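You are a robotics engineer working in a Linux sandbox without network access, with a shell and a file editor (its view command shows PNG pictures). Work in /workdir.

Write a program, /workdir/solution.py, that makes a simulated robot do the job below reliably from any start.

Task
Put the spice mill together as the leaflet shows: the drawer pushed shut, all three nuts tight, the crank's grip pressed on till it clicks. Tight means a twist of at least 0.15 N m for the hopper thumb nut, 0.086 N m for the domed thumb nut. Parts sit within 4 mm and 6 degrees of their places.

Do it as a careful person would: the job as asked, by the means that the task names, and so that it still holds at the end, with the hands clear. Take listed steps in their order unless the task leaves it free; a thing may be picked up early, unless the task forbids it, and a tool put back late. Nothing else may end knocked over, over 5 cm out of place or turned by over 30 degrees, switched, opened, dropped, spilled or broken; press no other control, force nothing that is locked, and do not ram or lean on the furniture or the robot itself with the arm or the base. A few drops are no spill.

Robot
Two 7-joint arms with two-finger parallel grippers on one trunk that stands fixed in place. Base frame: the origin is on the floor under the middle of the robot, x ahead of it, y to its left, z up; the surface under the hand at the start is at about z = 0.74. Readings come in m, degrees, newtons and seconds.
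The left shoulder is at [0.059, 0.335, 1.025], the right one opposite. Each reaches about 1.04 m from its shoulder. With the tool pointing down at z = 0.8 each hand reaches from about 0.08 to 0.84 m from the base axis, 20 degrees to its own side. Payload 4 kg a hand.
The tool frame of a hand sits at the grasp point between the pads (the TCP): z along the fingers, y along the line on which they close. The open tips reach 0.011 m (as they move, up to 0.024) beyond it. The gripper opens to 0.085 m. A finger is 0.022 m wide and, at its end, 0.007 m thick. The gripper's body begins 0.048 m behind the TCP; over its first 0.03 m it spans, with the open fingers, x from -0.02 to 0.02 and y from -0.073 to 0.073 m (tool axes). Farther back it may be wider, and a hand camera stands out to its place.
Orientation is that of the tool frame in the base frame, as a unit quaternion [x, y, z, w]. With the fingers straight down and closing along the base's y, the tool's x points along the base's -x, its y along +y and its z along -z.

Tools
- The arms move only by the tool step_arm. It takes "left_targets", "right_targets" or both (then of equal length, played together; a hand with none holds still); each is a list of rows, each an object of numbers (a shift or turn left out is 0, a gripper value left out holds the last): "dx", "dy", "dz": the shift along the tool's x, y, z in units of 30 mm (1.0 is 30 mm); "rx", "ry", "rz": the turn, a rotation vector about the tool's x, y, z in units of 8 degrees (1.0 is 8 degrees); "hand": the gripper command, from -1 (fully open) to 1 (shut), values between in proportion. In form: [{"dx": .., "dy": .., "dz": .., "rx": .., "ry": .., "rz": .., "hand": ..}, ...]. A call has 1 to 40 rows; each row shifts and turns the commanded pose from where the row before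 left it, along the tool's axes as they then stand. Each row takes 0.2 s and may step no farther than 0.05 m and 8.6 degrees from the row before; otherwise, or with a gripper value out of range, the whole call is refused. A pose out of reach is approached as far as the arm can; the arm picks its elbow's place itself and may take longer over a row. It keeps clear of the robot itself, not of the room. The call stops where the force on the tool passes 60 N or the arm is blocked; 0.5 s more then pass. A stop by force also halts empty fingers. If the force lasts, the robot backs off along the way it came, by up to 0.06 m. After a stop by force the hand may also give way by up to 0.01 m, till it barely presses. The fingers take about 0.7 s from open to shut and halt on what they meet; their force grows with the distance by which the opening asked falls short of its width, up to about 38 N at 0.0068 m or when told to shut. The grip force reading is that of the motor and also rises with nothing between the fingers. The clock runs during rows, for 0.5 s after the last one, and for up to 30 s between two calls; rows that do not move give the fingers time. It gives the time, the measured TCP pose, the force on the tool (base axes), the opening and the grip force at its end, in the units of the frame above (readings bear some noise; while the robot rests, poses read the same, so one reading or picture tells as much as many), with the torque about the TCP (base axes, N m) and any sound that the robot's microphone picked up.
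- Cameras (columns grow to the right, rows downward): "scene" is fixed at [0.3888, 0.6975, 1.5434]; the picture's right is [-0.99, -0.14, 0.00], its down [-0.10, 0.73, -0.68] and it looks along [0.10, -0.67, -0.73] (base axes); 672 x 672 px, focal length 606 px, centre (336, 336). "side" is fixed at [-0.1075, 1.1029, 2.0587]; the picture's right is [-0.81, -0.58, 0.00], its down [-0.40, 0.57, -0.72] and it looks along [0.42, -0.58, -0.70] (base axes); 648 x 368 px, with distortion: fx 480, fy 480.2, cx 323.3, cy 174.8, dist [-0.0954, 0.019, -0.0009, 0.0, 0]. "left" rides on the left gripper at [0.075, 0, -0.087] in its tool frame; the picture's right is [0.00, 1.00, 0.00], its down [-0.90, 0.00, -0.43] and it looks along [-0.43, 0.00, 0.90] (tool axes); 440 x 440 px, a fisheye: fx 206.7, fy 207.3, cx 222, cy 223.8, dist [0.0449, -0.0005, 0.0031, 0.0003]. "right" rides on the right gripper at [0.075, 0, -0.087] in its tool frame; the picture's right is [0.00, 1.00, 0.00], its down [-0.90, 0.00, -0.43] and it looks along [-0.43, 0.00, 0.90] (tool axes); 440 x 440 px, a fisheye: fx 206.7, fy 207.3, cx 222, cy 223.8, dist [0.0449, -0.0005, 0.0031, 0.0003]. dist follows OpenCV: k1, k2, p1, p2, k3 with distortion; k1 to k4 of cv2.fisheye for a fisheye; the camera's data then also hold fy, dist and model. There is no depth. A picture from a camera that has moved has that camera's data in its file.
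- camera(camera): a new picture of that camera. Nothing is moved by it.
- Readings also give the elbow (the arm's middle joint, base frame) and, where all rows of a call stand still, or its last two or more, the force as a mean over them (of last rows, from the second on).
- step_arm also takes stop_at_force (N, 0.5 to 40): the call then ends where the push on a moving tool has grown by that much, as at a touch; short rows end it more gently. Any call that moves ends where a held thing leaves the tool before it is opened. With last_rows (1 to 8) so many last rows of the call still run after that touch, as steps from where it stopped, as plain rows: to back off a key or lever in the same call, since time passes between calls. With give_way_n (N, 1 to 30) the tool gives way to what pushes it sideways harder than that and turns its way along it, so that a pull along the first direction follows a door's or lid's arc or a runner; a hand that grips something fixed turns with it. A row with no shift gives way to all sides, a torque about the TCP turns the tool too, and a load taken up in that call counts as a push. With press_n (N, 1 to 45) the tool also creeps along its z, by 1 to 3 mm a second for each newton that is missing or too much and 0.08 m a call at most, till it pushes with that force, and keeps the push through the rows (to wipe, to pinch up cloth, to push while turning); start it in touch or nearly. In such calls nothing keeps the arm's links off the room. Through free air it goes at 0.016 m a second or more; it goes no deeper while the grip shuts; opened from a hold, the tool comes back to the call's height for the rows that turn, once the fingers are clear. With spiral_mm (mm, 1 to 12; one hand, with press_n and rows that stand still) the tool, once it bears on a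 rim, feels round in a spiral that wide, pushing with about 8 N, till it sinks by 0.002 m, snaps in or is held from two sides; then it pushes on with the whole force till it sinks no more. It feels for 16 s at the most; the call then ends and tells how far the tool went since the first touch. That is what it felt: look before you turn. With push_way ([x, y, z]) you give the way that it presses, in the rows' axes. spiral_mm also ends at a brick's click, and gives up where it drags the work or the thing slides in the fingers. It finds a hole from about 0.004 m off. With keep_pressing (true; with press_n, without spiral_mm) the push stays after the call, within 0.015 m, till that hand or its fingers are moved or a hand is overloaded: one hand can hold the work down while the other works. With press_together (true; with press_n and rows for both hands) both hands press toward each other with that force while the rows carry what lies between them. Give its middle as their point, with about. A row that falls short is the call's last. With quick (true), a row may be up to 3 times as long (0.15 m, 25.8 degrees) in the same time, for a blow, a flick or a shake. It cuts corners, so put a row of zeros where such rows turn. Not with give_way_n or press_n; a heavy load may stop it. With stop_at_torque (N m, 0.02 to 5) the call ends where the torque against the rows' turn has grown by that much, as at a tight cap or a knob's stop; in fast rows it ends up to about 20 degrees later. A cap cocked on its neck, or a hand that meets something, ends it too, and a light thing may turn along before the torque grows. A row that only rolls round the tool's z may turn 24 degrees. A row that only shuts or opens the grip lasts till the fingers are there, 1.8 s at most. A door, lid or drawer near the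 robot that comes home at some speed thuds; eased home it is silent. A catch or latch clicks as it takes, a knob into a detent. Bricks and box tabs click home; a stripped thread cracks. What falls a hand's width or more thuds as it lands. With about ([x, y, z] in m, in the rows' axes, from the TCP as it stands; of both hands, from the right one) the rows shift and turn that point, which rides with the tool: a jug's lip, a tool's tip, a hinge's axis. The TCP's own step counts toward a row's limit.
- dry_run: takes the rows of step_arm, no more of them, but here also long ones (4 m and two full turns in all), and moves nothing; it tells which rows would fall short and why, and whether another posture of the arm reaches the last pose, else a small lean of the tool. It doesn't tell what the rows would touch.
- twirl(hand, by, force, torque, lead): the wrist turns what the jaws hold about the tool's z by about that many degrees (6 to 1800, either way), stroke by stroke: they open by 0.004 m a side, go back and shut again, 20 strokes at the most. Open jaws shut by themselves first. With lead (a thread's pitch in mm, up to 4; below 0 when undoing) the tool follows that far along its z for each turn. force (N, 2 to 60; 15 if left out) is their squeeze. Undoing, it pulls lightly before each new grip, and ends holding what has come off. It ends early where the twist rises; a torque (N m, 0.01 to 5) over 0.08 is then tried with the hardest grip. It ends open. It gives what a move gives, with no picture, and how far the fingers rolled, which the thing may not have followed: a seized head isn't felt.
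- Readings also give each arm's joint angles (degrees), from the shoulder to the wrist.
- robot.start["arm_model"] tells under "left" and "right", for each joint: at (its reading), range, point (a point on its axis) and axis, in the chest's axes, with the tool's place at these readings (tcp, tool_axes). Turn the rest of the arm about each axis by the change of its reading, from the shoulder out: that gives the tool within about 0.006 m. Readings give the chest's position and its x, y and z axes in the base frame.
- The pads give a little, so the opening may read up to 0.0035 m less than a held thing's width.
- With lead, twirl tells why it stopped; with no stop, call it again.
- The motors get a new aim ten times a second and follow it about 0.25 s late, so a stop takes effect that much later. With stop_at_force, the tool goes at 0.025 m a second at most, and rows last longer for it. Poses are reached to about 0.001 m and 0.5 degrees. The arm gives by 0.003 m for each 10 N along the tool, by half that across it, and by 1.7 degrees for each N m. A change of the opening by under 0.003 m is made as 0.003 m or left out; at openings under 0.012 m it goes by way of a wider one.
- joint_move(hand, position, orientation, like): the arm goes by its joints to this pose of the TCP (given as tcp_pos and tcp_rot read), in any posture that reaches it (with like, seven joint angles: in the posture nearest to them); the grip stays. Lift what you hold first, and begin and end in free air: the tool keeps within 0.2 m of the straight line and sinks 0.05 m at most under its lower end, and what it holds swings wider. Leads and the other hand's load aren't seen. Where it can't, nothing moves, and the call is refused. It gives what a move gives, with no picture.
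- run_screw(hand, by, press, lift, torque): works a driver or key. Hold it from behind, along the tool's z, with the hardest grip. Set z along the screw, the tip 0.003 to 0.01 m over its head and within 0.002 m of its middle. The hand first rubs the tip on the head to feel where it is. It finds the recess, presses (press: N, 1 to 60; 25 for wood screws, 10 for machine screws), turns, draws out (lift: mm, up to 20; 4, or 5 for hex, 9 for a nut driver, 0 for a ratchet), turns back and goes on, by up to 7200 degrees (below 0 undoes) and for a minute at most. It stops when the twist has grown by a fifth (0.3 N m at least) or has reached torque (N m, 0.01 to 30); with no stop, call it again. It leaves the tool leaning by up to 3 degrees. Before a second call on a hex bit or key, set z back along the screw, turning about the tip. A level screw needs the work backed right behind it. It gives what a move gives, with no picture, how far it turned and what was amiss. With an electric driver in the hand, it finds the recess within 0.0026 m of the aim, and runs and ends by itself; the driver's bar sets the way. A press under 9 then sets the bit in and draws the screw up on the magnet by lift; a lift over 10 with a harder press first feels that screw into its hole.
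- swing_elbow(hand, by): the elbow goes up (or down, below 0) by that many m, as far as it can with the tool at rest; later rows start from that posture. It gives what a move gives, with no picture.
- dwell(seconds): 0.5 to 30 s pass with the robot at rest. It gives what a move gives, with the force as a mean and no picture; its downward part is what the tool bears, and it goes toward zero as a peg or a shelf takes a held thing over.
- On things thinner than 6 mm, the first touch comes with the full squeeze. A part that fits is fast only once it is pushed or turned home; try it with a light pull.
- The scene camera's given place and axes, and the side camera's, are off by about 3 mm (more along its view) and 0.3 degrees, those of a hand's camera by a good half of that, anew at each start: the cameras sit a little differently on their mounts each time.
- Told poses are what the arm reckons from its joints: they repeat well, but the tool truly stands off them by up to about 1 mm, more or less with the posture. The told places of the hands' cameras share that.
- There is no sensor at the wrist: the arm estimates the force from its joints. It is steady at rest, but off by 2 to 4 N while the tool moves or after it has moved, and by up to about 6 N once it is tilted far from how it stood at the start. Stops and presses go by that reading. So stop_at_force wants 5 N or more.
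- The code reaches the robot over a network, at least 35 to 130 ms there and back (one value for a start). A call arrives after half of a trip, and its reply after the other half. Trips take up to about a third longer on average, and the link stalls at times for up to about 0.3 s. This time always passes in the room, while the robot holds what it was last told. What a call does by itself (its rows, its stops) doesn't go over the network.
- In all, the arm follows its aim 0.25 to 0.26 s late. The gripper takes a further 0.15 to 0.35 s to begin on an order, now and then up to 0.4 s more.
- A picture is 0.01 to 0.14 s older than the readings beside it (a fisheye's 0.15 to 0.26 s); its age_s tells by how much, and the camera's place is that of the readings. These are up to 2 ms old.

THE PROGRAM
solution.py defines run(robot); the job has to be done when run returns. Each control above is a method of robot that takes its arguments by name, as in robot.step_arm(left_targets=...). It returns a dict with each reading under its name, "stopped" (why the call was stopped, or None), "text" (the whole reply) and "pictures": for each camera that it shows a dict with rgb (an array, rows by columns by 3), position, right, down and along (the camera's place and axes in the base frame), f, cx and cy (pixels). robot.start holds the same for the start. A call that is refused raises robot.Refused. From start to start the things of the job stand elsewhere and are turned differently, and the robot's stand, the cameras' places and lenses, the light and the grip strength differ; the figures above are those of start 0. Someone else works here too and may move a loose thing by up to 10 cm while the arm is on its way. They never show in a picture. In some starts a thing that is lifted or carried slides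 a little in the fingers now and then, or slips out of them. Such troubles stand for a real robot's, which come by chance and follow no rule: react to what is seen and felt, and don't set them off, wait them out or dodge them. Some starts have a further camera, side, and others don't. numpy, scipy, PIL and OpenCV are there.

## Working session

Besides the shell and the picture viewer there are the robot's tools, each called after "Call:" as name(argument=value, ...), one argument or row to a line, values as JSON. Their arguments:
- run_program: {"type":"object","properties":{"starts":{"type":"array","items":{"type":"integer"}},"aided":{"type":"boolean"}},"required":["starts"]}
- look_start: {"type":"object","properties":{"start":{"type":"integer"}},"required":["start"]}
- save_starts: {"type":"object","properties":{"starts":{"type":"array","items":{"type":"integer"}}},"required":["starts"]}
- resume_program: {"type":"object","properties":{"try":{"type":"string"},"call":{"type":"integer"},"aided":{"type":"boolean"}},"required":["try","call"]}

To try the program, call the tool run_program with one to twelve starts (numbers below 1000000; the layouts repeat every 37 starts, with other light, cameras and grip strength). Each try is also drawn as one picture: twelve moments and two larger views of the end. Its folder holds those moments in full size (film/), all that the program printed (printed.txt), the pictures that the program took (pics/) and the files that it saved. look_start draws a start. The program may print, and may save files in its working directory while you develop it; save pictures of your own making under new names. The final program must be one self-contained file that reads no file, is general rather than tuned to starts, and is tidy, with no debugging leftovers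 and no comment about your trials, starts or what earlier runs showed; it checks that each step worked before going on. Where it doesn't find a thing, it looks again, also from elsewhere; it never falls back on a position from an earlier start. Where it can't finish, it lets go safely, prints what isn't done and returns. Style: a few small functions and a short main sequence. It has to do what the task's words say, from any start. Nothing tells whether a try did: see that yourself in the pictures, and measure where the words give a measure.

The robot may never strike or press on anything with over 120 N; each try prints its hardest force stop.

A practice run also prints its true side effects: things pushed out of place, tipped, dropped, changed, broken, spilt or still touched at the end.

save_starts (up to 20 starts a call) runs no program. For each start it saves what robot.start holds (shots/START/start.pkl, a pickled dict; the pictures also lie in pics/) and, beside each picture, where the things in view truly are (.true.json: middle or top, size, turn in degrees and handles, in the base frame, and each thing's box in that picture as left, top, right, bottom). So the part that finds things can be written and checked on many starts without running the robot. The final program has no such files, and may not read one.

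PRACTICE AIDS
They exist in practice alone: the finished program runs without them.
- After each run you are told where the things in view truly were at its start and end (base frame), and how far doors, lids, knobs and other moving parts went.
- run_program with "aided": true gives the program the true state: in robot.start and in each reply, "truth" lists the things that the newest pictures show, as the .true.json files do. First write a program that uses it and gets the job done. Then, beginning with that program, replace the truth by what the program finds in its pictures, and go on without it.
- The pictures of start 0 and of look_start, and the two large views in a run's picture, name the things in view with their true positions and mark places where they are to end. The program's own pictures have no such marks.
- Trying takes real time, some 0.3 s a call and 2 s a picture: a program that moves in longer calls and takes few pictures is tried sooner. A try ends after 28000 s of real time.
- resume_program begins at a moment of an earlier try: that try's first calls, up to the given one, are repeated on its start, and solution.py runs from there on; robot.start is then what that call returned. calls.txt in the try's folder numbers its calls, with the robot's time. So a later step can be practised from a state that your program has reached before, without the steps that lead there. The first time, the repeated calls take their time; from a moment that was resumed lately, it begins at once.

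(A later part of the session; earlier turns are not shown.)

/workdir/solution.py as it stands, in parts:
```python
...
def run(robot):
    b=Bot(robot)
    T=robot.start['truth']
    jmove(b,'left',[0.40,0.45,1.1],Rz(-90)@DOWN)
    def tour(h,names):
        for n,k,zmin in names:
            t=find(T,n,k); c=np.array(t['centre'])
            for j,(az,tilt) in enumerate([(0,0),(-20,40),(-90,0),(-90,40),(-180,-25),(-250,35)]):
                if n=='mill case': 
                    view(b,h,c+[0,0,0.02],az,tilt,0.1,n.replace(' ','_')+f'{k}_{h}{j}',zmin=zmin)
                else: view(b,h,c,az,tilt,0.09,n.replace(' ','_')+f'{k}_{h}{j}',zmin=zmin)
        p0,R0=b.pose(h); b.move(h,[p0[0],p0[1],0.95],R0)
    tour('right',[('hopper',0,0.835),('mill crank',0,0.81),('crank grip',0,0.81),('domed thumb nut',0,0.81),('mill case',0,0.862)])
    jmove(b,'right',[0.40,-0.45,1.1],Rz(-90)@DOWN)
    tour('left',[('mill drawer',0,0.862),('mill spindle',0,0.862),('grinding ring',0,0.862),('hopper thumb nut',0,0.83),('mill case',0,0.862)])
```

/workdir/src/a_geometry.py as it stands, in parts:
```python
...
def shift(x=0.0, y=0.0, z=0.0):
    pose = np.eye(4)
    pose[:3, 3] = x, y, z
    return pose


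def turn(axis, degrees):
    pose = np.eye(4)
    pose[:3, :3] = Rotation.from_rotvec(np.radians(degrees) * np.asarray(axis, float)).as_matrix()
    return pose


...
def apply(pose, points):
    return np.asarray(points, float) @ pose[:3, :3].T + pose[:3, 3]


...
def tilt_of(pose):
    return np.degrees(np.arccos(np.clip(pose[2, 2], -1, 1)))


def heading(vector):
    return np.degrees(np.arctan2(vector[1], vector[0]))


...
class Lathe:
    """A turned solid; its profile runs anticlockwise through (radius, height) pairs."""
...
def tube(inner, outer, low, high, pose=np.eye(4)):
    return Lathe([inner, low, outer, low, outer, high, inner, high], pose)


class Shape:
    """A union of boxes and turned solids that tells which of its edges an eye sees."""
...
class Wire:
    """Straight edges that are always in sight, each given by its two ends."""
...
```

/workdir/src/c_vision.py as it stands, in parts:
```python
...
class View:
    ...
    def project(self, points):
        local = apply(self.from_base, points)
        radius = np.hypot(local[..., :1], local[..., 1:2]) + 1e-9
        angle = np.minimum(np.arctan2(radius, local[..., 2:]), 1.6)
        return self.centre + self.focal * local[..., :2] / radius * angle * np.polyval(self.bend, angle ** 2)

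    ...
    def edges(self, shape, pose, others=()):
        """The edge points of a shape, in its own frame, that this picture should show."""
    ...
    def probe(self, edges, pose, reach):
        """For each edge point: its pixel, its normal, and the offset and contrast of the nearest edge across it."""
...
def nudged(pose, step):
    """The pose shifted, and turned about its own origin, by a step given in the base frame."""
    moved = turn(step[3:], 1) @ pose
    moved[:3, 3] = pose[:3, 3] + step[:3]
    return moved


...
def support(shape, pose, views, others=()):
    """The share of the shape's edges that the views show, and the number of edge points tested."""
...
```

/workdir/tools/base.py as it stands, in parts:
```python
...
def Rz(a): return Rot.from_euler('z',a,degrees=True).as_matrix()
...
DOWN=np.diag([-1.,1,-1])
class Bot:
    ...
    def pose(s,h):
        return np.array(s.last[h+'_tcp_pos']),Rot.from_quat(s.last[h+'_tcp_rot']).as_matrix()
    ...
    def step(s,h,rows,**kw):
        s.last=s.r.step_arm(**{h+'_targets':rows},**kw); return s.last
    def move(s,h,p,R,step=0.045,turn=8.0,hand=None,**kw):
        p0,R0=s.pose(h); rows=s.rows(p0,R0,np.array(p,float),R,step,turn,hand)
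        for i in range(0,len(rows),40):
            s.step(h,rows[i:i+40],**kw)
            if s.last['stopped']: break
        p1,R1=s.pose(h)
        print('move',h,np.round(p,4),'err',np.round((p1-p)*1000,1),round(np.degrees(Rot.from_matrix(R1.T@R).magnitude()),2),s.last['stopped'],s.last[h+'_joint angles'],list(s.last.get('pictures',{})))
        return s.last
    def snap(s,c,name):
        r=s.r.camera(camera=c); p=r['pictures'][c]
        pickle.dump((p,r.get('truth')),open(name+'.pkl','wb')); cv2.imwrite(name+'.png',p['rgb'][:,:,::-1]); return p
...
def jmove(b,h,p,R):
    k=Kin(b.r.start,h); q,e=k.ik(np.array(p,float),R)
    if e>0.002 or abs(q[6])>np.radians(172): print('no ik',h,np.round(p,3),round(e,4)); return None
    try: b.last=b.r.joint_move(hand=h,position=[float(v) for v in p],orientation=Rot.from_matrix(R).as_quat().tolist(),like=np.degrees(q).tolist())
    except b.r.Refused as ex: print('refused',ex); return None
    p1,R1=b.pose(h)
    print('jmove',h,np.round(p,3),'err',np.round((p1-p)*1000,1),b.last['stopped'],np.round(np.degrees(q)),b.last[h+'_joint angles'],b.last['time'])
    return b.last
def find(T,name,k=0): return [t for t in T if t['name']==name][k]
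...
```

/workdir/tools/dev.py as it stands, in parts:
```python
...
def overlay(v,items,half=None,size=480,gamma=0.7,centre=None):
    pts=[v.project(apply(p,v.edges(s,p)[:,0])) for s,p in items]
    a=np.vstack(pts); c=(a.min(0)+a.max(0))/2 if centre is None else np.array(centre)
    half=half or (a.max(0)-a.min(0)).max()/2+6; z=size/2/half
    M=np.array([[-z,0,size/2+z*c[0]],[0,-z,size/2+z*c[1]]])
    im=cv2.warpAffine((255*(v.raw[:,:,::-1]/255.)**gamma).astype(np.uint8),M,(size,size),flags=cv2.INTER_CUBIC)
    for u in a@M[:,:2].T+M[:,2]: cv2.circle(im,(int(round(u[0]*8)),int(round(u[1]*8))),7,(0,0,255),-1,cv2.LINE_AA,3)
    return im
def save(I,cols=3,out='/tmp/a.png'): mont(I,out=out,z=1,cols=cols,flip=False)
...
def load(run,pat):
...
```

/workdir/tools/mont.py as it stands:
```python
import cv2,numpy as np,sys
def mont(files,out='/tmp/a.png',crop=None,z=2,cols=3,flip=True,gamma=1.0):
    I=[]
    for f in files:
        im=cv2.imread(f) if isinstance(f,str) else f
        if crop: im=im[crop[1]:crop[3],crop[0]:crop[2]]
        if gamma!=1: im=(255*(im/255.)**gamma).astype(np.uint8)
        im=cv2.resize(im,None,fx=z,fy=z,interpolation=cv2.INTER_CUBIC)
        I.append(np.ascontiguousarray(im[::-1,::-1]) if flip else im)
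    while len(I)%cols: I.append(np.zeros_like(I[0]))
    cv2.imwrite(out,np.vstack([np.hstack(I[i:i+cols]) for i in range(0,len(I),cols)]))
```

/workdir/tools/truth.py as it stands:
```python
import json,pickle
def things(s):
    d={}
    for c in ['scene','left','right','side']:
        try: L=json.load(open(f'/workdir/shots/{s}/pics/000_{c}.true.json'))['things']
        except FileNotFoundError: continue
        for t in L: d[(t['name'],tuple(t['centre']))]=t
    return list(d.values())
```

View /tmp/a.png

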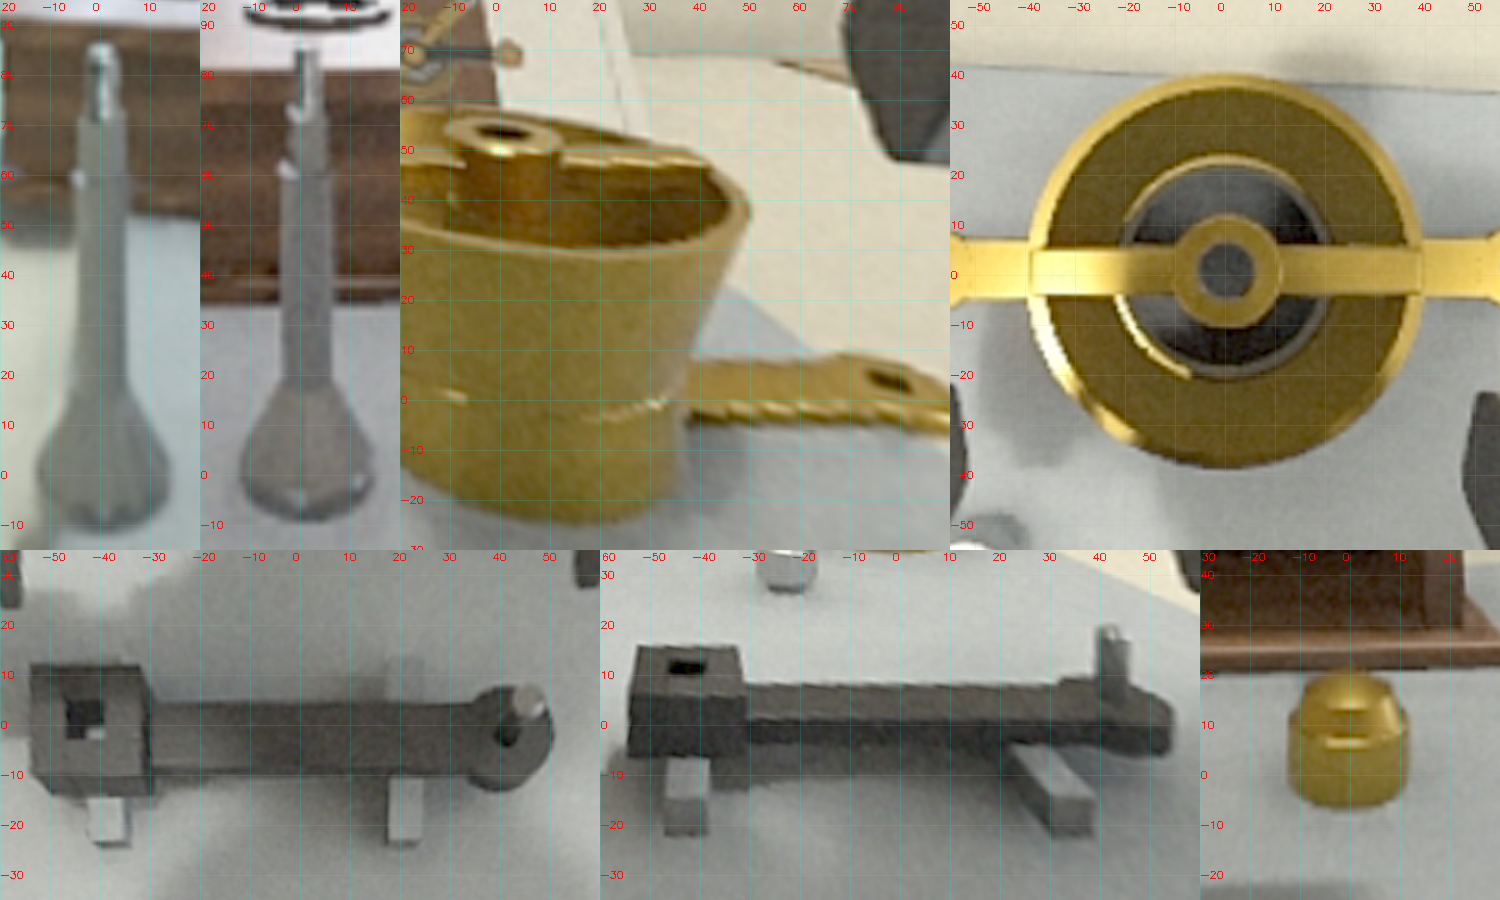

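```bash
cd /workdir; cat > tools/dims.py <<'E'
exec(open('/workdir/tools/dev.py').read())
from types import SimpleNamespace as NS
def sq(h,z0,z1): return Box((-h,h),(-h,h),(z0,z1))
def rod(r,z0,z1,pose=np.eye(4)): return Lathe([0,z0,r,z0,r,z1,0,z1],pose)
M={}
M['mill_case']=(dict(hw=69.5,b0=0.5,b1=8,t0=56,t1=66,wo=58,wi=47,yf=58,ri=21.6,ro=26,rz=70,sx=57.3,sr=3,sz=84),lambda d:[sq(d.hw,d.b0,d.b1),sq(d.hw,d.t0,d.t1),Box((-d.wo,-d.wi),(-d.yf,d.yf),(d.b1,d.t0)),Box((d.wi,d.wo),(-d.yf,d.yf),(d.b1,d.t0)),Box((-d.wi,d.wi),(48,d.yf),(d.b1,d.t0)),tube(d.ri,d.ro,d.t1,d.rz),rod(d.sr,d.t1,d.sz,shift(d.sx,d.sx)),rod(d.sr,d.t1,d.sz,shift(-d.sx,-d.sx))],3,1.0,(0,0,-42))
M['mill_drawer']=(dict(hx=46,hy=53,h=44,z0=0.3,t=6,tf=6,tb=6,kr=8,k0=8,k1=16,kz=22),lambda d:[Box((-d.hx,-d.hx+d.t),(-d.hy,d.hy),(d.z0,d.h)),Box((d.hx-d.t,d.hx),(-d.hy,d.hy),(d.z0,d.h)),Box((-d.hx+d.t,d.hx-d.t),(-d.hy,-d.hy+d.tf),(d.z0,d.h)),Box((-d.hx+d.t,d.hx-d.t),(d.hy-d.tb,d.hy),(d.z0,d.h)),Box((-d.hx+d.t,d.hx-d.t),(-d.hy+d.tf,d.hy-d.tb),(d.z0,5)),Lathe([0,0,3,0,3,d.k0,d.kr,d.k0+2,d.kr,d.k1-2,d.kr-3,d.k1,0,d.k1],shift(0,-d.hy,d.kz)@turn(X,90))],3,1.0,(0,8,-22))
M['grinding_ring']=(dict(ri=15,ro=21,h=16),lambda d:[tube(d.ri,d.ro,0,d.h)],2,0.5,(0,0,-8))
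M['mill_spindle']=(dict(r0=13.5,z0=2,z1=17,r1=5,z2=60,s=3.5,z3=72,r3=3,z4=86),lambda d:[Lathe([0,0,d.r0,0,d.r0,d.z0,d.r1,d.z1,d.r1,d.z2,0,d.z2]),sq(d.s,d.z2,d.z3),rod(d.r3,d.z3,d.z4)],1.5,0.5,(0,0,-43))
M['hopper0']=(dict(rb=30,zb=15,rt=41,zt=50,rti=38,rbi=27,zbi=15,bi=5.6,bo=10,b0=40,b1=54,bw=5,bz=50,ew=7,e0=0,e1=3,ex=81,er=8,eh=3.3),lambda d:[Lathe([d.rbi,0,d.rb,0,d.rb,d.zb,d.rt,d.zt,d.rti,d.zt,d.rbi,d.zbi]),tube(d.bi,d.bo,d.b0,d.b1)]+[s for g in(1,-1) for s in (Box(sorted((g*9,g*38)),(-d.bw,d.bw),(d.bz-4,d.bz)),Box(sorted((g*29,g*77)),(-d.ew,d.ew),(d.e0,d.e1)),tube(d.eh,d.er,d.e0,d.e1,shift(g*d.ex)))],2,0.6,(0,0,-27))
M['mill_crank']=(dict(h=11,hz=11,q=3.8,bw=7,b0=0,b1=6,L=85,er=10,pr=3,pz=20),lambda d:[Box((-d.h,-d.q),(-d.h,d.h),(0,d.hz)),Box((d.q,d.h),(-d.h,d.h),(0,d.hz)),Box((-d.q,d.q),(-d.h,-d.q),(0,d.hz)),Box((-d.q,d.q),(d.q,d.h),(0,d.hz)),Box((d.h,d.L-6),(-d.bw,d.bw),(d.b0,d.b1)),rod(d.er,d.b0,d.b1,shift(d.L)),rod(d.pr,d.b1,d.pz,shift(d.L))],1.5,0.5,(-42,0,-10))
M['domed']=(dict(r=12,z1=13,r1=10,r2=8,z2=18,r3=4,z3=21),lambda d:[Lathe([3,0,d.r,0,d.r,d.z1,d.r1,d.z1,d.r2,d.z2,d.r3,d.z3,0,d.z3,0,12,3,12])],1.5,0.5,(0,0,-10.5))
M['hopper_thumb']=(dict(r=11,z0=5,z1=17,rc=7,ri=3),lambda d:[Lathe([d.ri,0,d.rc,0,d.rc,d.z0,d.r,d.z0,d.r,d.z1,d.ri,d.z1])],1.5,0.5,(0,0,-8.5))
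M['crank_grip']=(dict(r0=8,z1=13,r2=12,z2=19,r3=13.5,z3=27,r4=10.5,z4=33,r5=6,z5=36),lambda d:[Lathe([3,0,d.r0,0,d.r0,d.z1,d.r2,d.z2,d.r3,d.z3,d.r4,d.z4,d.r5,d.z5,0,d.z5,0,14,3,14])],1.5,0.5,(0,0,-18))
NAME={'mill_case':'mill case','mill_drawer':'mill drawer','grinding_ring':'grinding ring','mill_spindle':'mill spindle','hopper0':'hopper','mill_crank':'mill crank','domed':'domed thumb nut','hopper_thumb':'hopper thumb nut','crank_grip':'crank grip'}
def score(S,sets):
    t=0;n=0
    for p,V in sets:
        for v in V:
            e=v.edges(S,p)
            if len(e)==0: continue
            _,_,o,c=v.probe(e,p,2); t+=(np.sqrt(np.clip(c/0.15,0,1))*np.exp(-(o/0.8)**2)).sum(); n+=len(e)
    return t/n
def run(key,sweeps=(1.5,0.7,0.35,0.2),show=None):
    d,f,sp,cell,o=M[key]; d=dict(d)
    mk=lambda d:Shape(*f(NS(**d)),spacing=sp,cell=cell)
    S=mk(d); sets=[]
    for run,s in [('006_start30',30),('006_start35',35)]:
        t=[t for t in things(s) if t['name']==NAME[key]][0]; V=load(run,key)
        if key=='mill_case' and s==35: V=[v for v in V if v.hand=='left']; t['centre']=[0.472,-0.005,0.794]
        best=None
        for a in ([0] if t['tilt']==0 else range(0,360,15)):
            p=shift(*np.array(t['centre'])*1000)@turn(turn(Z,a)[:3,0],t['tilt'])@turn(Z,t['yaw'])@shift(*o)
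            p=fit(S,p,V,[3,3,3,2,2,5]); sc=support(S,p,V)[0]
            if best is None or sc>best[0]: best=sc,p
        sets.append([best[1],V])
    for st in sweeps:
        cur=score(S,sets)
        for k in d:
            for sg in(1,-1):
                moved=False
                for _ in range(3):
                    d2=dict(d); d2[k]+=sg*st
                    try: S2=mk(d2); sc=score(S2,sets)
                    except Exception: break
                    if sc>cur+2e-4: d,S,cur,moved=d2,S2,sc,True
                    else: break
                if moved: break
        for s_ in sets: s_[0]=fit(S,s_[0],s_[1],[2,2,2,1,1,3],reaches=(2,2,1.5))
    print(key,{k:round(v,1) for k,v in d.items()})
    for p,V in sets: print('  ',apply(p,-np.array(o)),round(tilt_of(p),1),round(heading(p[:3,0]),1),round(support(S,p,V)[0],2),'single-view xy:',np.array([fit(S,p,[v],[3,3,.01,.01,.01,3])[:2,3]-p[:2,3] for v in V]).std(0))
    I=[overlay(v,[(S,p)],size=380) for p,V in sets for v in V]
    pickle.dump(I,open(f'/tmp/{key}.pkl','wb'))
if __name__=='__main__':
    for k in sys.argv[1:]: run(k)
E
export OMP_NUM_THREADS=1 OPENBLAS_NUM_THREADS=1
(time python3 tools/dims.py mill_case grinding_ring domed hopper_thumb crank_grip > /tmp/o1) 2>&1 | grep real & python3 tools/dims.py mill_drawer mill_spindle hopper0 mill_crank > /tmp/o2; wait; cat /tmp/o1 /tmp/o2
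```

```text
real	0m38.016s
mill_case {'hw': 69.5, 'b0': 0.2, 'b1': 9.5, 't0': 56, 't1': 66, 'wo': 59.5, 'wi': 47.4, 'yf': 58.4, 'ri': 22.0, 'ro': 25.8, 'rz': 71.7, 'sx': 56.5, 'sr': -1.9, 'sz': 79.5}
   [563.61  18.54 792.87] 0.4 -105.9 0.65 single-view xy: [0.65 0.65]
   [470.9   -5.78 792.88] 0.7 -88.2 0.71 single-view xy: [0.48 0.52]
grinding_ring {'ri': 14.7, 'ro': 20.6, 'h': 16}
   [523.74 248.8  758.03] 0.2 -69.0 0.71 single-view xy: [0.42 0.42]
   [539.72 307.39 754.21] 25.4 109.4 0.72 single-view xy: [0.56 0.36]
domed {'r': 12, 'z1': 11.5, 'r1': 10, 'r2': 8, 'z2': 18, 'r3': 3.3, 'z3': 21}
   [438.03  33.65 762.16] 1.2 158.0 0.74 single-view xy: [0.37 0.1 ]
   [ 440.94 -297.82  762.68] 1.7 102.8 0.74 single-view xy: [0.16 0.21]
hopper_thumb {'r': 11, 'z0': 5.3, 'z1': 16.8, 'rc': 7.1, 'ri': 2.6}
   [ 461.84 -147.12  760.04] 1.5 -93.9 0.56 single-view xy: [0.61 0.74]
   [ 321.76 -225.54  759.68] 2.1 41.1 0.62 single-view xy: [0.86 0.7 ]
crank_grip {'r0': 8.5, 'z1': 14.8, 'r2': 12.5, 'z2': 19.6, 'r3': 13.7, 'z3': 29.0, 'r4': 11.5, 'z4': 32.1, 'r5': 6.2, 'z5': 36}
   [ 248.43 -350.84  751.96] 76.1 -21.4 0.8 single-view xy: [0.23 0.14]
   [626.41 -31.16 752.11] 77.3 -5.3 0.65 single-view xy: [0.29 0.16]
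mill_drawer {'hx': 45.6, 'hy': 51.9, 'h': 44, 'z0': 0.8, 't': 4.3, 'tf': 5.0, 'tb': 4.8, 'kr': 8.8, 'k0': 7.9, 'k1': 18.2, 'kz': 25.2}
   [346.62 155.79 771.94] 0.5 -48.5 0.7 single-view xy: [0.18 0.32]
   [342.74 167.55 772.21] 0.7 33.2 0.68 single-view xy: [0.28 0.51]
mill_spindle {'r0': 13.5, 'z0': 4.0, 'z1': 19.2, 'r1': 5, 'z2': 60.7, 's': 3.5, 'z3': 73.0, 'r3': 2.8, 'z4': 84.5}
   [598.58 212.86 793.93] 0.1 153.8 0.66 single-view xy: [0.32 0.39]
   [475.07 133.16 794.68] 0.6 96.6 0.58 single-view xy: [0.68 0.26]
hopper0 {'rb': 28.5, 'zb': 12.8, 'rt': 41, 'zt': 50, 'rti': 38, 'rbi': 27, 'zbi': 15, 'bi': 5.8, 'bo': 10.8, 'b0': 41.6, 'b1': 55.9, 'bw': 4.8, 'bz': 51.5, 'ew': 7.8, 'e0': 2.6, 'e1': 4.7, 'ex': 78.8, 'er': 10.7, 'eh': 3.3}
   [ 541.53 -212.11  776.44] 0.2 -88.7 0.72 single-view xy: [0.28 0.24]
   [ 540.18 -193.35  776.83] 0.2 -86.7 0.68 single-view xy: [0.54 0.28]
mill_crank {'h': 11, 'hz': 11.3, 'q': 4.0, 'bw': 6.5, 'b0': -0.3, 'b1': 5.8, 'L': 85, 'er': 9.8, 'pr': 2.8, 'pz': 19.0}
   [ 351.47 -150.42  769.61] 0.2 -92.1 0.72 single-view xy: [0.31 0.57]
   [ 368.76 -180.57  770.16] 0.3 -86.9 0.73 single-view xy: [0.13 0.27]
```

```bash
cd /workdir; python3 -c "
exec(open('/workdir/tools/dev.py').read())
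L=lambda k:pickle.load(open(f'/tmp/{k}.pkl','rb'))
c=L('mill_case');h=L('hopper0');d=L('mill_drawer');n=L('hopper_thumb');g=L('crank_grip');s=L('mill_spindle');k=L('mill_crank')
save([c[1],c[3],c[9],c[12],h[1],h[4],h[8],d[1],d[3],n[1],g[0],k[3]],4)"
```

```text
(no output)
```

View /tmp/a.png

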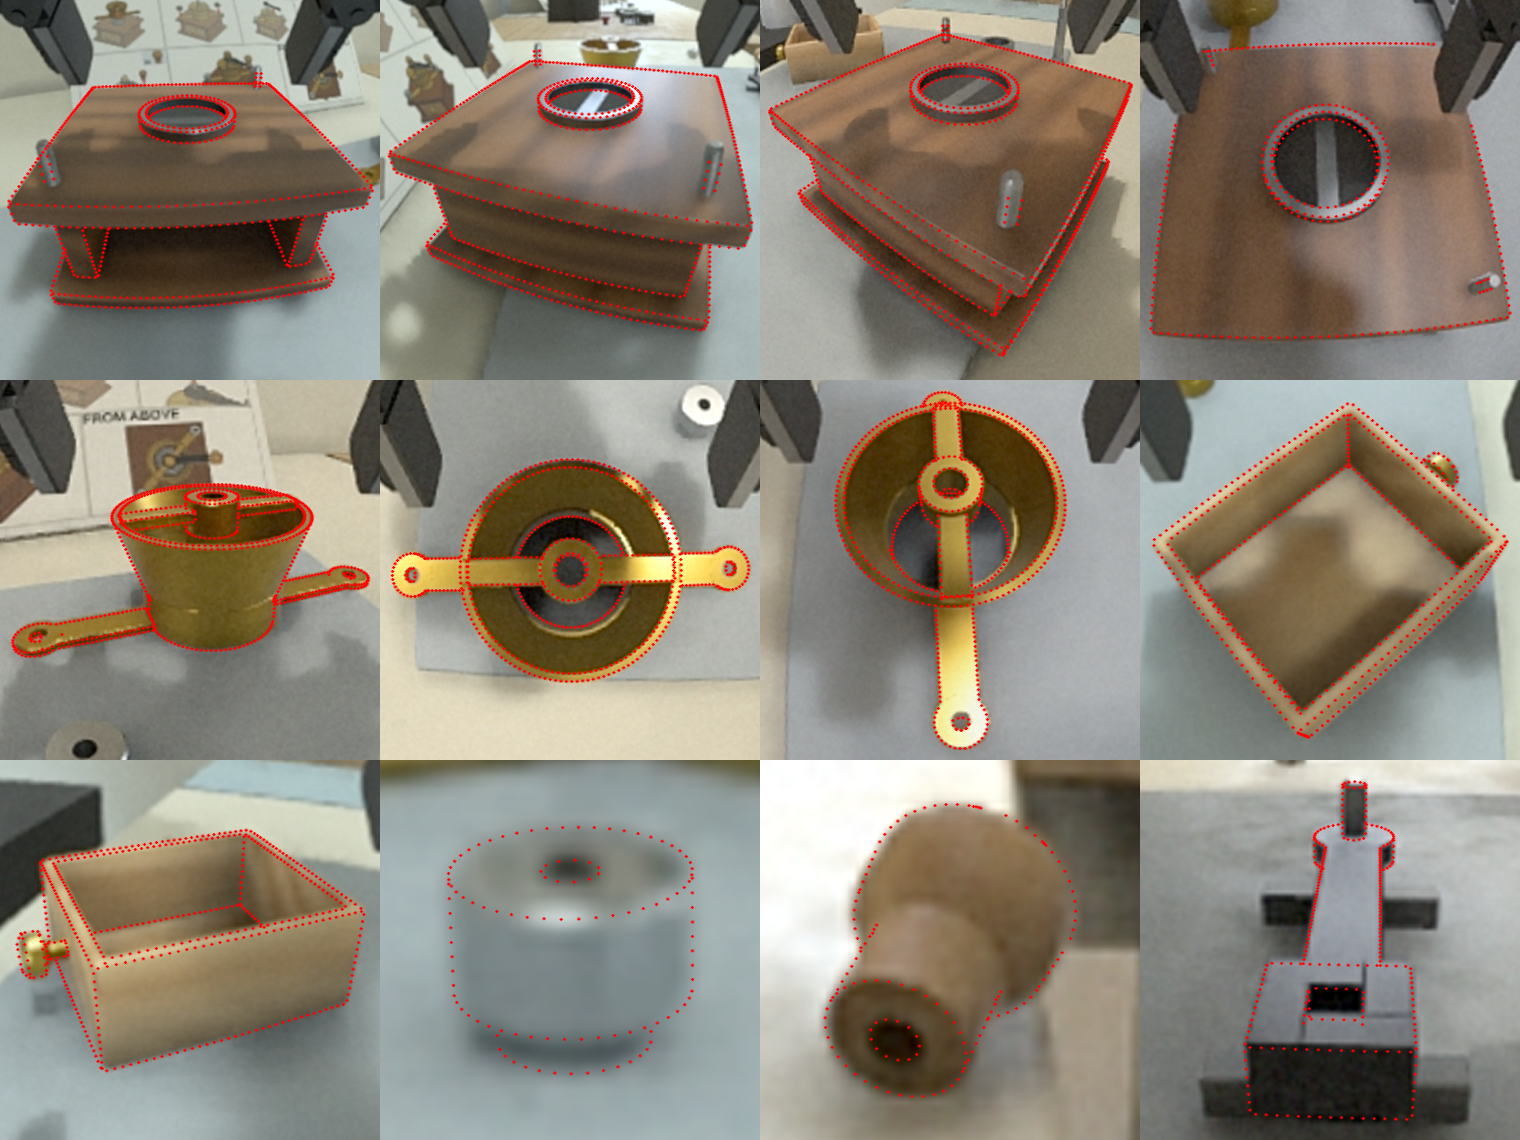

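```bash
cd /workdir; python3 - <<'E'
s=open('tools/dims.py').read()
s=s.replace("dict(hw=69.5,b0=0.5,b1=8,t0=56,t1=66,wo=58,wi=47,yf=58,ri=21.6,ro=26,rz=70,sx=57.3,sr=3,sz=84)","dict(hw=69.5,b0=0,b1=9,t0=55,t1=65,wo=59.5,wi=47.5,yf=58,ri=22,ro=26,rz=71,sx=56,sr=3,sz=84)")
s=s.replace("dict(hx=46,hy=53,h=44,z0=0.3,t=6,tf=6,tb=6,kr=8,k0=8,k1=16,kz=22)","dict(hx=45.7,hy=51.8,h=44,z0=0.3,t=4.6,tf=4.8,tb=4.8,kr=9,k0=8,k1=18,kz=24)")
s=s.replace("dict(rb=30,zb=15,rt=41,zt=50,rti=38,rbi=27,zbi=15,bi=5.6,bo=10,b0=40,b1=54,bw=5,bz=50,ew=7,e0=0,e1=3,ex=81,er=8,eh=3.3)","dict(rb=29,zb=11,rt=41,zt=48,rti=38,rbi=26.5,zbi=11,bi=5.8,bo=11,b0=40,b1=54,bw=5,bz=50,ew=8,e0=0,e1=3,ex=79.2,er=10,eh=3.7)")
open('tools/dims.py','w').write(s)
E
cat > /tmp/t.py <<'E'
__name__='x'
exec(open('/workdir/tools/dims.py').read())
from scipy.optimize import least_squares
for run,s in [('006_start30',30),('006_start35',35)]:
  sets=[]
  for key in ['mill_case','mill_drawer','hopper0','mill_crank','mill_spindle','domed']:
    d,f,sp,cell,o=M[key]; S=Shape(*f(NS(**d)),spacing=sp,cell=cell)
    t=[t for t in things(s) if t['name']==NAME[key]][0]; V=load(run,key)
    if key=='mill_case' and s==35: V=[v for v in V if v.hand=='left']; t['centre']=[0.472,-0.005,0.794]
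    p=shift(*np.array(t['centre'])*1000)@turn(Z,t['yaw'])@shift(*o)
    for h in ['left','right']:
        W=[v for v in V if v.hand==h]
        if W: sets.append([key,h,S,fit(S,p,W,[3,3,3,.01,.01,3]),W,p])
  for h in ['left','right']:
    ss=[x for x in sets if x[1]==h]; x=np.zeros(6+4*len(ss))
    base={id(v):v.pose for q in ss for v in q[4]}
    def setc(x):
        D=shift(*x[:3])@turn(x[3:6],1)
        for q in ss:
            for v in q[4]: v.pose=v.tool@D@inv(v.tool)@base[id(v)]; v.from_base=inv(v.pose); v.eye=v.pose[:3,3]
        return [nudged(q[3],np.r_[x[6+4*i:9+4*i],0,0,x[9+4*i]]) for i,q in enumerate(ss)]
    for it in range(3):
        P=setc(x); C=[]
        for i,q in enumerate(ss):
            for v in q[4]:
                e=v.edges(q[2],P[i]); e=e[e[:,0,2]>1.0]; px,n,o,c=v.probe(e,P[i],2); k=c>0.04; C.append((i,v,e[k,0],(px+n*o[:,None])[k],n[k]))
        def res(x):
            P=setc(x); return np.concatenate([np.sum((v.project(apply(P[i],p))-t)*n,1) for i,v,p,t,n in C])
        x=least_squares(res,x,loss='cauchy',f_scale=0.5,diff_step=None,x_scale=1).x
    P=setc(x); r=res(x)
    print(run,h,_cal[run][h],'extra',x[:6],'mad',np.median(abs(r)).round(2))
    for q,p in zip(ss,P): print('    ',q[0],p[:3,3]-q[5][:3,3])
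E
python3 /tmp/t.py
```

```text
006_start30 left [-2.73 -0.85  1.95] extra [ 0.26  0.03 -1.73 -0.11 -0.48  0.15] mad 0.37
     mill_case [0.32 1.22 0.66]
     mill_drawer [ 0.87  1.58 -0.34]
     mill_spindle [-0.3   1.02  2.46]
006_start30 right [1.48 1.05 0.28] extra [-0.09  0.16 -0.53 -0.02 -0.08 -0.12] mad 0.4
     mill_case [0.37 0.26 0.31]
     hopper0 [ 0.46 -0.14 -0.11]
     mill_crank [0.31 0.85 0.24]
     domed [-0.09  0.66 -0.25]
006_start35 left [ 2.09  0.19 -0.96] extra [ 0.22  0.13 -1.46 -0.1  -0.57 -0.03] mad 0.4
     mill_case [-1.36 -0.53  1.05]
     mill_drawer [-0.98  0.35 -0.1 ]
     mill_spindle [-0.6  -0.89  2.36]
006_start35 right [ 0.48 -0.03 -2.94] extra [-0.46 -0.05 -1.07  0.06  0.39 -0.25] mad 0.37
     hopper0 [-0.01 -0.45  0.53]
     mill_crank [-0.26 -0.59  0.91]
     domed [-0.16 -0.65  0.78]
```

```bash
cd /workdir; cat > src/b_parts.py <<'E'


# ---------------------------------------------------------------- the hand

PAD_EDGES = np.array([[-11, 42.93, -24.3, -11, 42.93, 5.7], [-6, 43, 11.06, 6, 43, 11.06], [11, 44.5, 7.44, 11, 48, 7.44],
                      [11, 49.52, -24.3, 11, 49.52, 5.7], [11, 44.32, -24.3, 11, 44.32, 5.7],
                      [11, 44.5, -26.86, 11, 48.5, -26.86]]).reshape(-1, 2, 3)
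OPEN_PADS = Wire(np.concatenate([PAD_EDGES, PAD_EDGES * [1, -1, 1]]), 1.0)
E
cat tools/base.py > solution.py; cat >> solution.py <<'E'
def run(robot):
    import sys; sys.stdout=open('log.txt','w')
    b=Bot(robot); h='right'
    T=robot.start['truth']
    jmove(b,'left',[0.40,0.45,1.1],Rz(-90)@DOWN)
    R=Rz(-90)@DOWN
    jmove(b,h,[0.45,-0.1,0.9],R)
    def P(): return np.round((b.pose(h)[0]-p0)*1000,1).tolist()
    def F(): return b.last[h+'_ft_force'],b.last[h+'_wrist_torque']
    p0=b.pose(h)[0]
    for ax in ['dx','dy','dz']:
        o=[]
        for s in [0.3]*6+[-0.3]*6:
            b.step(h,[{ax:s/30}]); o.append(P())
        print(ax,o)
    for n in (1,4,10):
        o=[]
        for s in [30,-30,30,-30]:
            b.step(h,[dict(dz=s/30/n)]*n); o.append(P())
        print('z',n,o,F())
    o=[]
    for d in [(0,0,0),(0.3,0,0),(0.6,0,0),(0.6,0.5,0),(0,0,0),(0,0,-30),(0,0,0)]:
        t=b.last['time']
        b.last=robot.joint_move(hand=h,position=(p0+np.array(d)/1000).tolist(),orientation=Rot.from_matrix(R).as_quat().tolist()); o.append((P(),round(b.last['time']-t,1)))
    print('jm',o)
    c=np.array(find(T,'mill case')['centre']); yaw=find(T,'mill case')['yaw']
    for w,hand in [(0,1),(22,0.48),(52,-0.22),(85,-1)]:
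        b.move(h,[0.42,-0.08,0.79],R); b.step(h,[dict(hand=hand)])
        b.step(h,[dict(dz=0.1)]*14,stop_at_force=5); print('board',w,b.pose(h)[0],b.last[h+'_grip_width'],b.last['stopped'],F(),b.last['time'])
        b.step(h,[{}]*3); print('   ',b.pose(h)[0],F())
        b.step(h,[dict(dz=-0.5)])
    b.move(h,[0.42,-0.08,0.87],R); b.step(h,[dict(hand=1)])
    b.move(h,c+Rz(yaw)@[0.045,0,0.07],R)
    b.step(h,[dict(dz=0.1)]*14,stop_at_force=5); print('top',b.pose(h)[0],b.last['stopped'],F())
    b.step(h,[{}]*5,press_n=10); print(b.last['text'])
    b.step(h,[dict(dz=-1)]); b.step(h,[dict(hand=-0.5)])
    b.move(h,c+[0,0,0.07],R)
    b.step(h,[dict(dz=0.1)]*14,stop_at_force=5); print('top',b.pose(h)[0],b.last['stopped'],F())
    b.step(h,[dict(dz=-2.5/30)]); b.step(h,[{}]*3); print(b.pose(h)[0],F())
    b.step(h,[dict(hand=1)]); b.step(h,[{}]*3); print('grip',b.pose(h)[0],b.last[h+'_grip_width'],b.last[h+'_gripper_force'],F())
    b.step(h,[dict(dz=-0.1)]*5); b.step(h,[{}]*3); print('lifted',b.pose(h)[0],b.last[h+'_grip_width'],b.last['stopped'],F())
    b.snap('scene','lift')
    b.step(h,[dict(rz=0.75)]*15); print(b.last['text'])
    b.step(h,[dict(dz=0.1)]*8,stop_at_force=5); print('down',b.pose(h)[0],b.last['stopped'],F())
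    b.step(h,[dict(hand=-1)]); b.step(h,[dict(dz=-1)]*2)
    sys.stdout.flush()
E
```

```text
(no output)
```

Call:
run_program(
  starts=[27],
  aided=true,
)

```text
start 27: the program ran to its end; ended at 131 s after 97 calls; force stops 4, the hardest at 66 N; side effects: none; picture: runs/007_start27/film.png
truly, at the start (base frame, m): mill case middle [0.523, -0.019, 0.794], turned -91.0 degrees; mill drawer middle [0.498, 0.271, 0.774], turned -177.0 degrees; grinding ring middle [0.625, 0.145, 0.76], turned -179.0 degrees; mill spindle middle [0.509, 0.113, 0.795], turned -50.0 degrees; hopper middle [0.576, -0.21, 0.779], turned -91.0 degrees; mill crank middle [0.407, -0.185, 0.77], turned -91.0 degrees; hopper thumb nut middle [0.681, -0.225, 0.748], turned -2.0 degrees; hopper thumb nut middle [0.651, -0.107, 0.76], turned 159.0 degrees; domed thumb nut middle [0.344, -0.267, 0.762], turned -105.0 degrees; crank grip middle [0.47, -0.133, 0.765], turned -21.0 degrees; grey work board middle [0.488, -0.019, 0.75], turned -91.0 degrees; leaflet middle [0.811, 0.095, 0.873], turned -90.0 degrees
truly, at the end (base frame, m): mill case middle [0.523, 0.004, 0.794], turned 177.0 degrees; mill drawer middle [0.498, 0.271, 0.774], turned -177.0 degrees; grinding ring middle [0.625, 0.145, 0.76], turned -179.0 degrees; mill spindle middle [0.509, 0.113, 0.795], turned -50.0 degrees; hopper middle [0.576, -0.21, 0.779], turned -91.0 degrees; mill crank middle [0.407, -0.185, 0.77], turned -91.0 degrees; hopper thumb nut middle [0.681, -0.225, 0.748], turned -2.0 degrees; hopper thumb nut middle [0.651, -0.107, 0.76], turned 159.0 degrees; domed thumb nut middle [0.344, -0.267, 0.762], turned -105.0 degrees; crank grip middle [0.472, -0.129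, 0.764], turned 33.0 degrees; grey work board middle [0.488, -0.019, 0.75], turned -91.0 degrees; leaflet middle [0.811, 0.095, 0.873], turned -90.0 degrees
```

```bash
cd /workdir; cat $(ls -d runs/* | tail -1)/log.txt | grep -v -E '^(left_|chest|right_elbow|move|jmove)'
```

```text
dx [[0.7, 0.5, 0.0], [0.7, 0.5, 0.0], [-0.2, 1.2, 0.0], [-0.1, 1.1, 0.1], [0.8, 2.0, 0.3], [0.7, 2.0, 0.2], [0.7, 2.0, 0.3], [0.7, 2.0, 0.3], [-0.1, 1.2, 0.3], [-0.1, 1.2, 0.3], [0.8, 0.6, 0.2], [0.6, 0.7, 0.2]]
dy [[0.7, 0.7, 0.2], [0.7, 0.7, 0.2], [0.7, 0.7, 0.2], [1.5, 0.0, 0.1], [1.5, 0.0, 0.1], [2.2, 0.8, 0.2], [2.2, 0.7, 0.2], [1.9, 0.1, 0.2], [1.9, 0.3, 0.0], [1.9, 0.3, 0.0], [0.7, 0.4, -0.1], [0.7, 0.4, -0.3]]
dz [[0.7, 0.4, -0.3], [0.7, 0.4, -0.3], [0.7, 0.3, -1.2], [0.8, 0.3, -1.2], [0.8, 0.3, -1.2], [0.5, 0.2, -2.3], [0.5, 0.1, -1.4], [0.5, 0.1, -1.4], [0.5, 0.1, -1.4], [0.6, 0.4, -0.2], [0.6, 0.4, -0.2], [0.6, 0.4, -0.2]]
z 1 [[0.5, 0.2, -30.6], [0.1, 0.2, 0.3], [0.3, 0.4, -30.2], [0.6, -0.2, 0.5]] ([-0.4, 0.2, 0.2], [-0.06, -0.11, -0.02])
z 4 [[0.6, 0.3, -30.7], [0.9, -0.2, 0.6], [0.0, 0.2, -30.0], [0.4, 0.1, -0.2]] ([0.1, 0.6, 0.8], [-0.07, -0.1, -0.11])
z 10 [[0.2, 0.3, -30.6], [0.5, -0.1, 0.0], [0.8, 0.2, -30.2], [0.4, 0.2, -0.1]] ([0.9, 0.0, -0.7], [-0.02, 0.0, -0.09])
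jm [([0.2, -0.3, -0.2], 1.5), ([0.3, -0.3, -0.2], 0.8), ([0.2, -0.3, -0.3], 0.7), ([0.8, 0.4, -0.1], 0.8), ([-0.1, -0.3, -0.1], 0.7), ([0.1, 0.3, -30.2], 1.1), ([0.1, -0.2, 0.1], 1.0)]
board 0 [ 0.4416 -0.0807  0.8419] 0.0 stopped in row 2 (right hand): the force on the tool changed by as much as was asked; the commanded pose now lies on the row's line, as far along as the tool got ([-1.0, 1.3, 1.3], [-0.21, -0.2, 0.07]) 75.7
    [ 0.4417 -0.0809  0.842 ] ([-1.2, 1.8, 0.0], [-0.18, -0.2, 0.1])
board 22 [ 0.4364 -0.08    0.8409] 0.022 stopped in row 2 (right hand): the force on the tool changed by as much as was asked; the commanded pose now lies on the row's line, as far along as the tool got ([-1.4, -0.4, 2.1], [0.13, -0.27, -0.05]) 81.3
    [ 0.4365 -0.08    0.8409] ([-0.9, 0.1, 1.2], [0.12, -0.26, -0.04])
board 52 [ 0.4397 -0.0796  0.8218] 0.0564 stopped in row 5 (right hand): the force on the tool changed by as much as was asked; the commanded pose now lies on the row's line, as far along as the tool got ([-0.6, 1.3, 2.1], [-0.11, 0.04, -0.15]) 87.5
    [ 0.4397 -0.0796  0.8218] ([-0.7, 1.5, 2.0], [-0.15, 0.02, -0.17])
board 85 [ 0.4258 -0.0719  0.8187] 0.0836 stopped in row 2 (right hand): the force on the tool changed by as much as was asked; the commanded pose now lies on the row's line, as far along as the tool got ([-2.7, 0.9, 10.0], [-0.3, -0.4, -0.02]) 99.0
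    [ 0.4258 -0.0719  0.8187] ([-2.8, 1.0, 9.6], [-0.29, -0.37, -0.01])
top [ 0.5222 -0.0646  0.8417] stopped in row 10 (right hand): the force on the tool changed by as much as was asked; the commanded pose now lies on the row's line, as far along as the tool got ([0.4, 0.0, 1.3], [-0.07, 0.1, 0.08])
time: 108.6
right_tcp_pos: [0.5223, -0.0644, 0.8416]
right_tcp_rot: [0.707, 0.707, 0.001, 0.004]
right_ft_force: [-1.9, -1.9, 11.4]
right_mean force: [-1.45, -1.58, 9.15]
right_wrist_torque: [-0.09, 0.17, 0.08]
right_grip_width: 0.0
right_gripper_force: 15.3
right_joint angles: [4.4, 51.7, -48.3, 83.7, 41.5, 63.1, 29.1]
right joints allow a turn about the tool's z of: [280.0, -160.0]
stops so far: 4, the hardest at 66 N
top [ 0.5232 -0.0188  0.8358] stopped in row 12 (right hand): the force on the tool changed by as much as was asked; the commanded pose now lies on the row's line, as far along as the tool got ([-0.3, -0.7, 0.9], [0.02, -0.02, -0.01])
[ 0.523  -0.0188  0.8378] ([-0.1, 0.0, -0.4], [0.09, -0.05, -0.08])
grip [ 0.5225 -0.0173  0.8421] 0.0064 24.9 ([-1.5, 0.1, 4.9], [0.14, -0.16, -0.14])
lifted [ 0.5227 -0.019   0.853 ] 0.0064 None ([-0.3, 0.6, -5.1], [-0.07, -0.19, -0.25])
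time: 126.2
right_tcp_pos: [0.5227, -0.0191, 0.8533]
right_tcp_rot: [1.0, 0.004, -0.002, -0.001]
right_ft_force: [1.1, 0.2, -3.8]
right_wrist_torque: [-0.12, 0.03, 0.1]
right_grip_width: 0.0064
right_gripper_force: 24.5
right_joint angles: [20.1, 46.7, -25.5, 77.4, 20.8, 60.6, -48.4]
right joints allow a turn about the tool's z of: [180.0, -250.0]
stops so far: 4, the hardest at 66 N
down [ 0.5233 -0.0185  0.8425] stopped in row 6 (right hand): the force on the tool changed by as much as was asked; the commanded pose now lies on the row's line, as far along as the tool got ([-1.0, 0.9, -1.5], [-0.2, -0.11, -0.02])
```

```bash
cd /workdir; python3 - <<'E'
s=open('tools/dims.py').read()
s=s.replace("for k in d:\n","for k in [k for k in d if k not in ('sr','sz','sx','b0','z0','e0','eh') or key in('hopper_thumb','mill_spindle')]:\n")
s=s.replace("p=fit(S,p,V,[3,3,3,2,2,5]); sc","p=fit(S,p,V,[3,3,.01,.01,.01,5] if t['tilt']==0 else [3,3,1,2,2,5]); sc")
s=s.replace("s_[1],[2,2,2,1,1,3],reaches","s_[1],[2,2,.01,.01,.01,3] if tilt_of(s_[0])<2 else [2,2,.5,1,1,3],reaches")
s=s.replace("sweeps=(1.5,0.7,0.35,0.2)","sweeps=(0.8,0.4,0.2)")
s=s.replace("dict(r0=8,z1=13,r2=12,z2=19,r3=13.5,z3=27,r4=10.5,z4=33,r5=6,z5=36)","dict(r0=8.5,z1=14.8,r2=12.5,z2=19.6,r3=13.7,z3=28,r4=11.5,z4=32,r5=6.2,z5=36)").replace("dict(r=12,z1=13,","dict(r=12,z1=11.5,")
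open('tools/dims.py','w').write(s)
E
export OMP_NUM_THREADS=1 OPENBLAS_NUM_THREADS=1
python3 tools/dims.py mill_case grinding_ring domed hopper_thumb crank_grip > /tmp/o1 & python3 tools/dims.py mill_drawer mill_spindle hopper0 mill_crank > /tmp/o2; wait; cat /tmp/o1 /tmp/o2 | grep -v single;  python3 -c "
exec(open('/workdir/tools/dev.py').read())
L=lambda k:pickle.load(open(f'/tmp/{k}.pkl','rb'))
g=L('crank_grip');s=L('mill_spindle');k=L('domed')
save([g[3],g[4],s[1],k[1]],4)"
```

```text
mill_case {'hw': 69.9, 'b0': 0, 'b1': 9.4, 't0': 56.4, 't1': 65, 'wo': 59.9, 'wi': 47.5, 'yf': 58.6, 'ri': 21.8, 'ro': 25.8, 'rz': 71.2, 'sx': 56, 'sr': 3, 'sz': 84}
grinding_ring {'ri': 14.8, 'ro': 21, 'h': 14.8}
domed {'r': 12, 'z1': 12.5, 'r1': 10.6, 'r2': 9.0, 'z2': 18.2, 'r3': 3.6, 'z3': 21.8}
hopper_thumb {'r': 11, 'z0': 5.4, 'z1': 17.2, 'rc': 7, 'ri': 2.8}
crank_grip {'r0': 8.9, 'z1': 15.0, 'r2': 12.9, 'z2': 19.6, 'r3': 13.7, 'z3': 28.8, 'r4': 11.9, 'z4': 31.6, 'r5': 6.4, 'z5': 36}
mill_drawer {'hx': 46.1, 'hy': 51.8, 'h': 42.4, 'z0': 0.3, 't': 5.4, 'tf': 4.8, 'tb': 4.8, 'kr': 9, 'k0': 8, 'k1': 18, 'kz': 23.6}
mill_spindle {'r0': 13.7, 'z0': 2.6, 'z1': 18.6, 'r1': 5, 'z2': 62.0, 's': 3.3, 'z3': 72.8, 'r3': 3.4, 'z4': 84.0}
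hopper0 {'rb': 30.6, 'zb': 14.8, 'rt': 41.2, 'zt': 48, 'rti': 38, 'rbi': 26.7, 'zbi': 11, 'bi': 5.8, 'bo': 11, 'b0': 40, 'b1': 54, 'bw': 4.8, 'bz': 49.6, 'ew': 7.8, 'e0': 0, 'e1': 3.8, 'ex': 78.6, 'er': 10.6, 'eh': 3.7}
mill_crank {'h': 11, 'hz': 11.8, 'q': 4.0, 'bw': 6.6, 'b0': 0, 'b1': 5.8, 'L': 85.4, 'er': 10, 'pr': 2.8, 'pz': 19.0}
```

View /tmp/a.png

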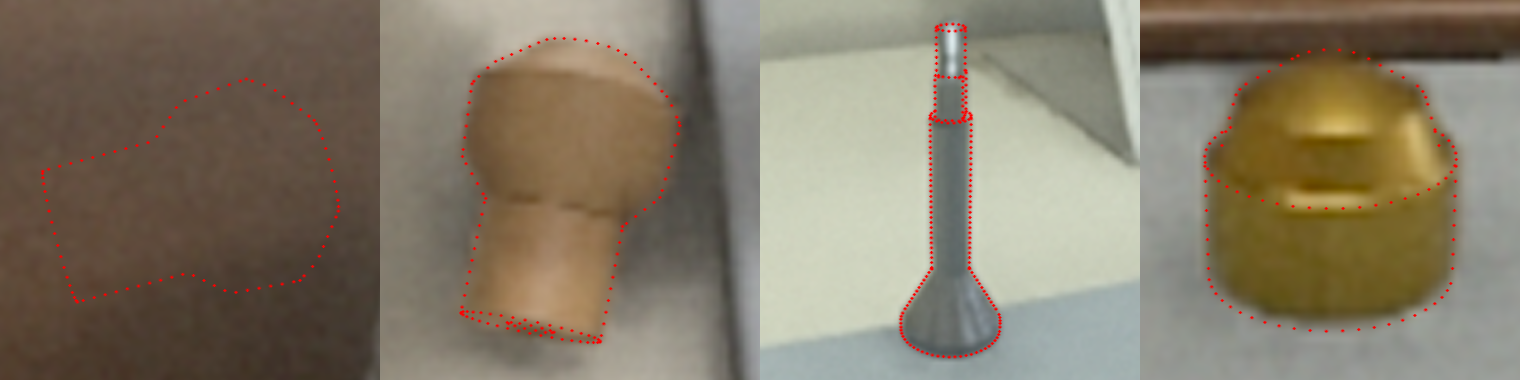

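```bash
cd /workdir; ls src tools runs; wc -l src/*
```

```text
runs:
003_start24
004_start0
005_start0
006_start30
006_start35
007_start27

src:
a_geometry.py
b_parts.py
c_vision.py

tools:
base.py
dev.py
dims.py
grid.py
mont.py
truth.py
  190 src/a_geometry.py
    8 src/b_parts.py
  104 src/c_vision.py
  302 total
```

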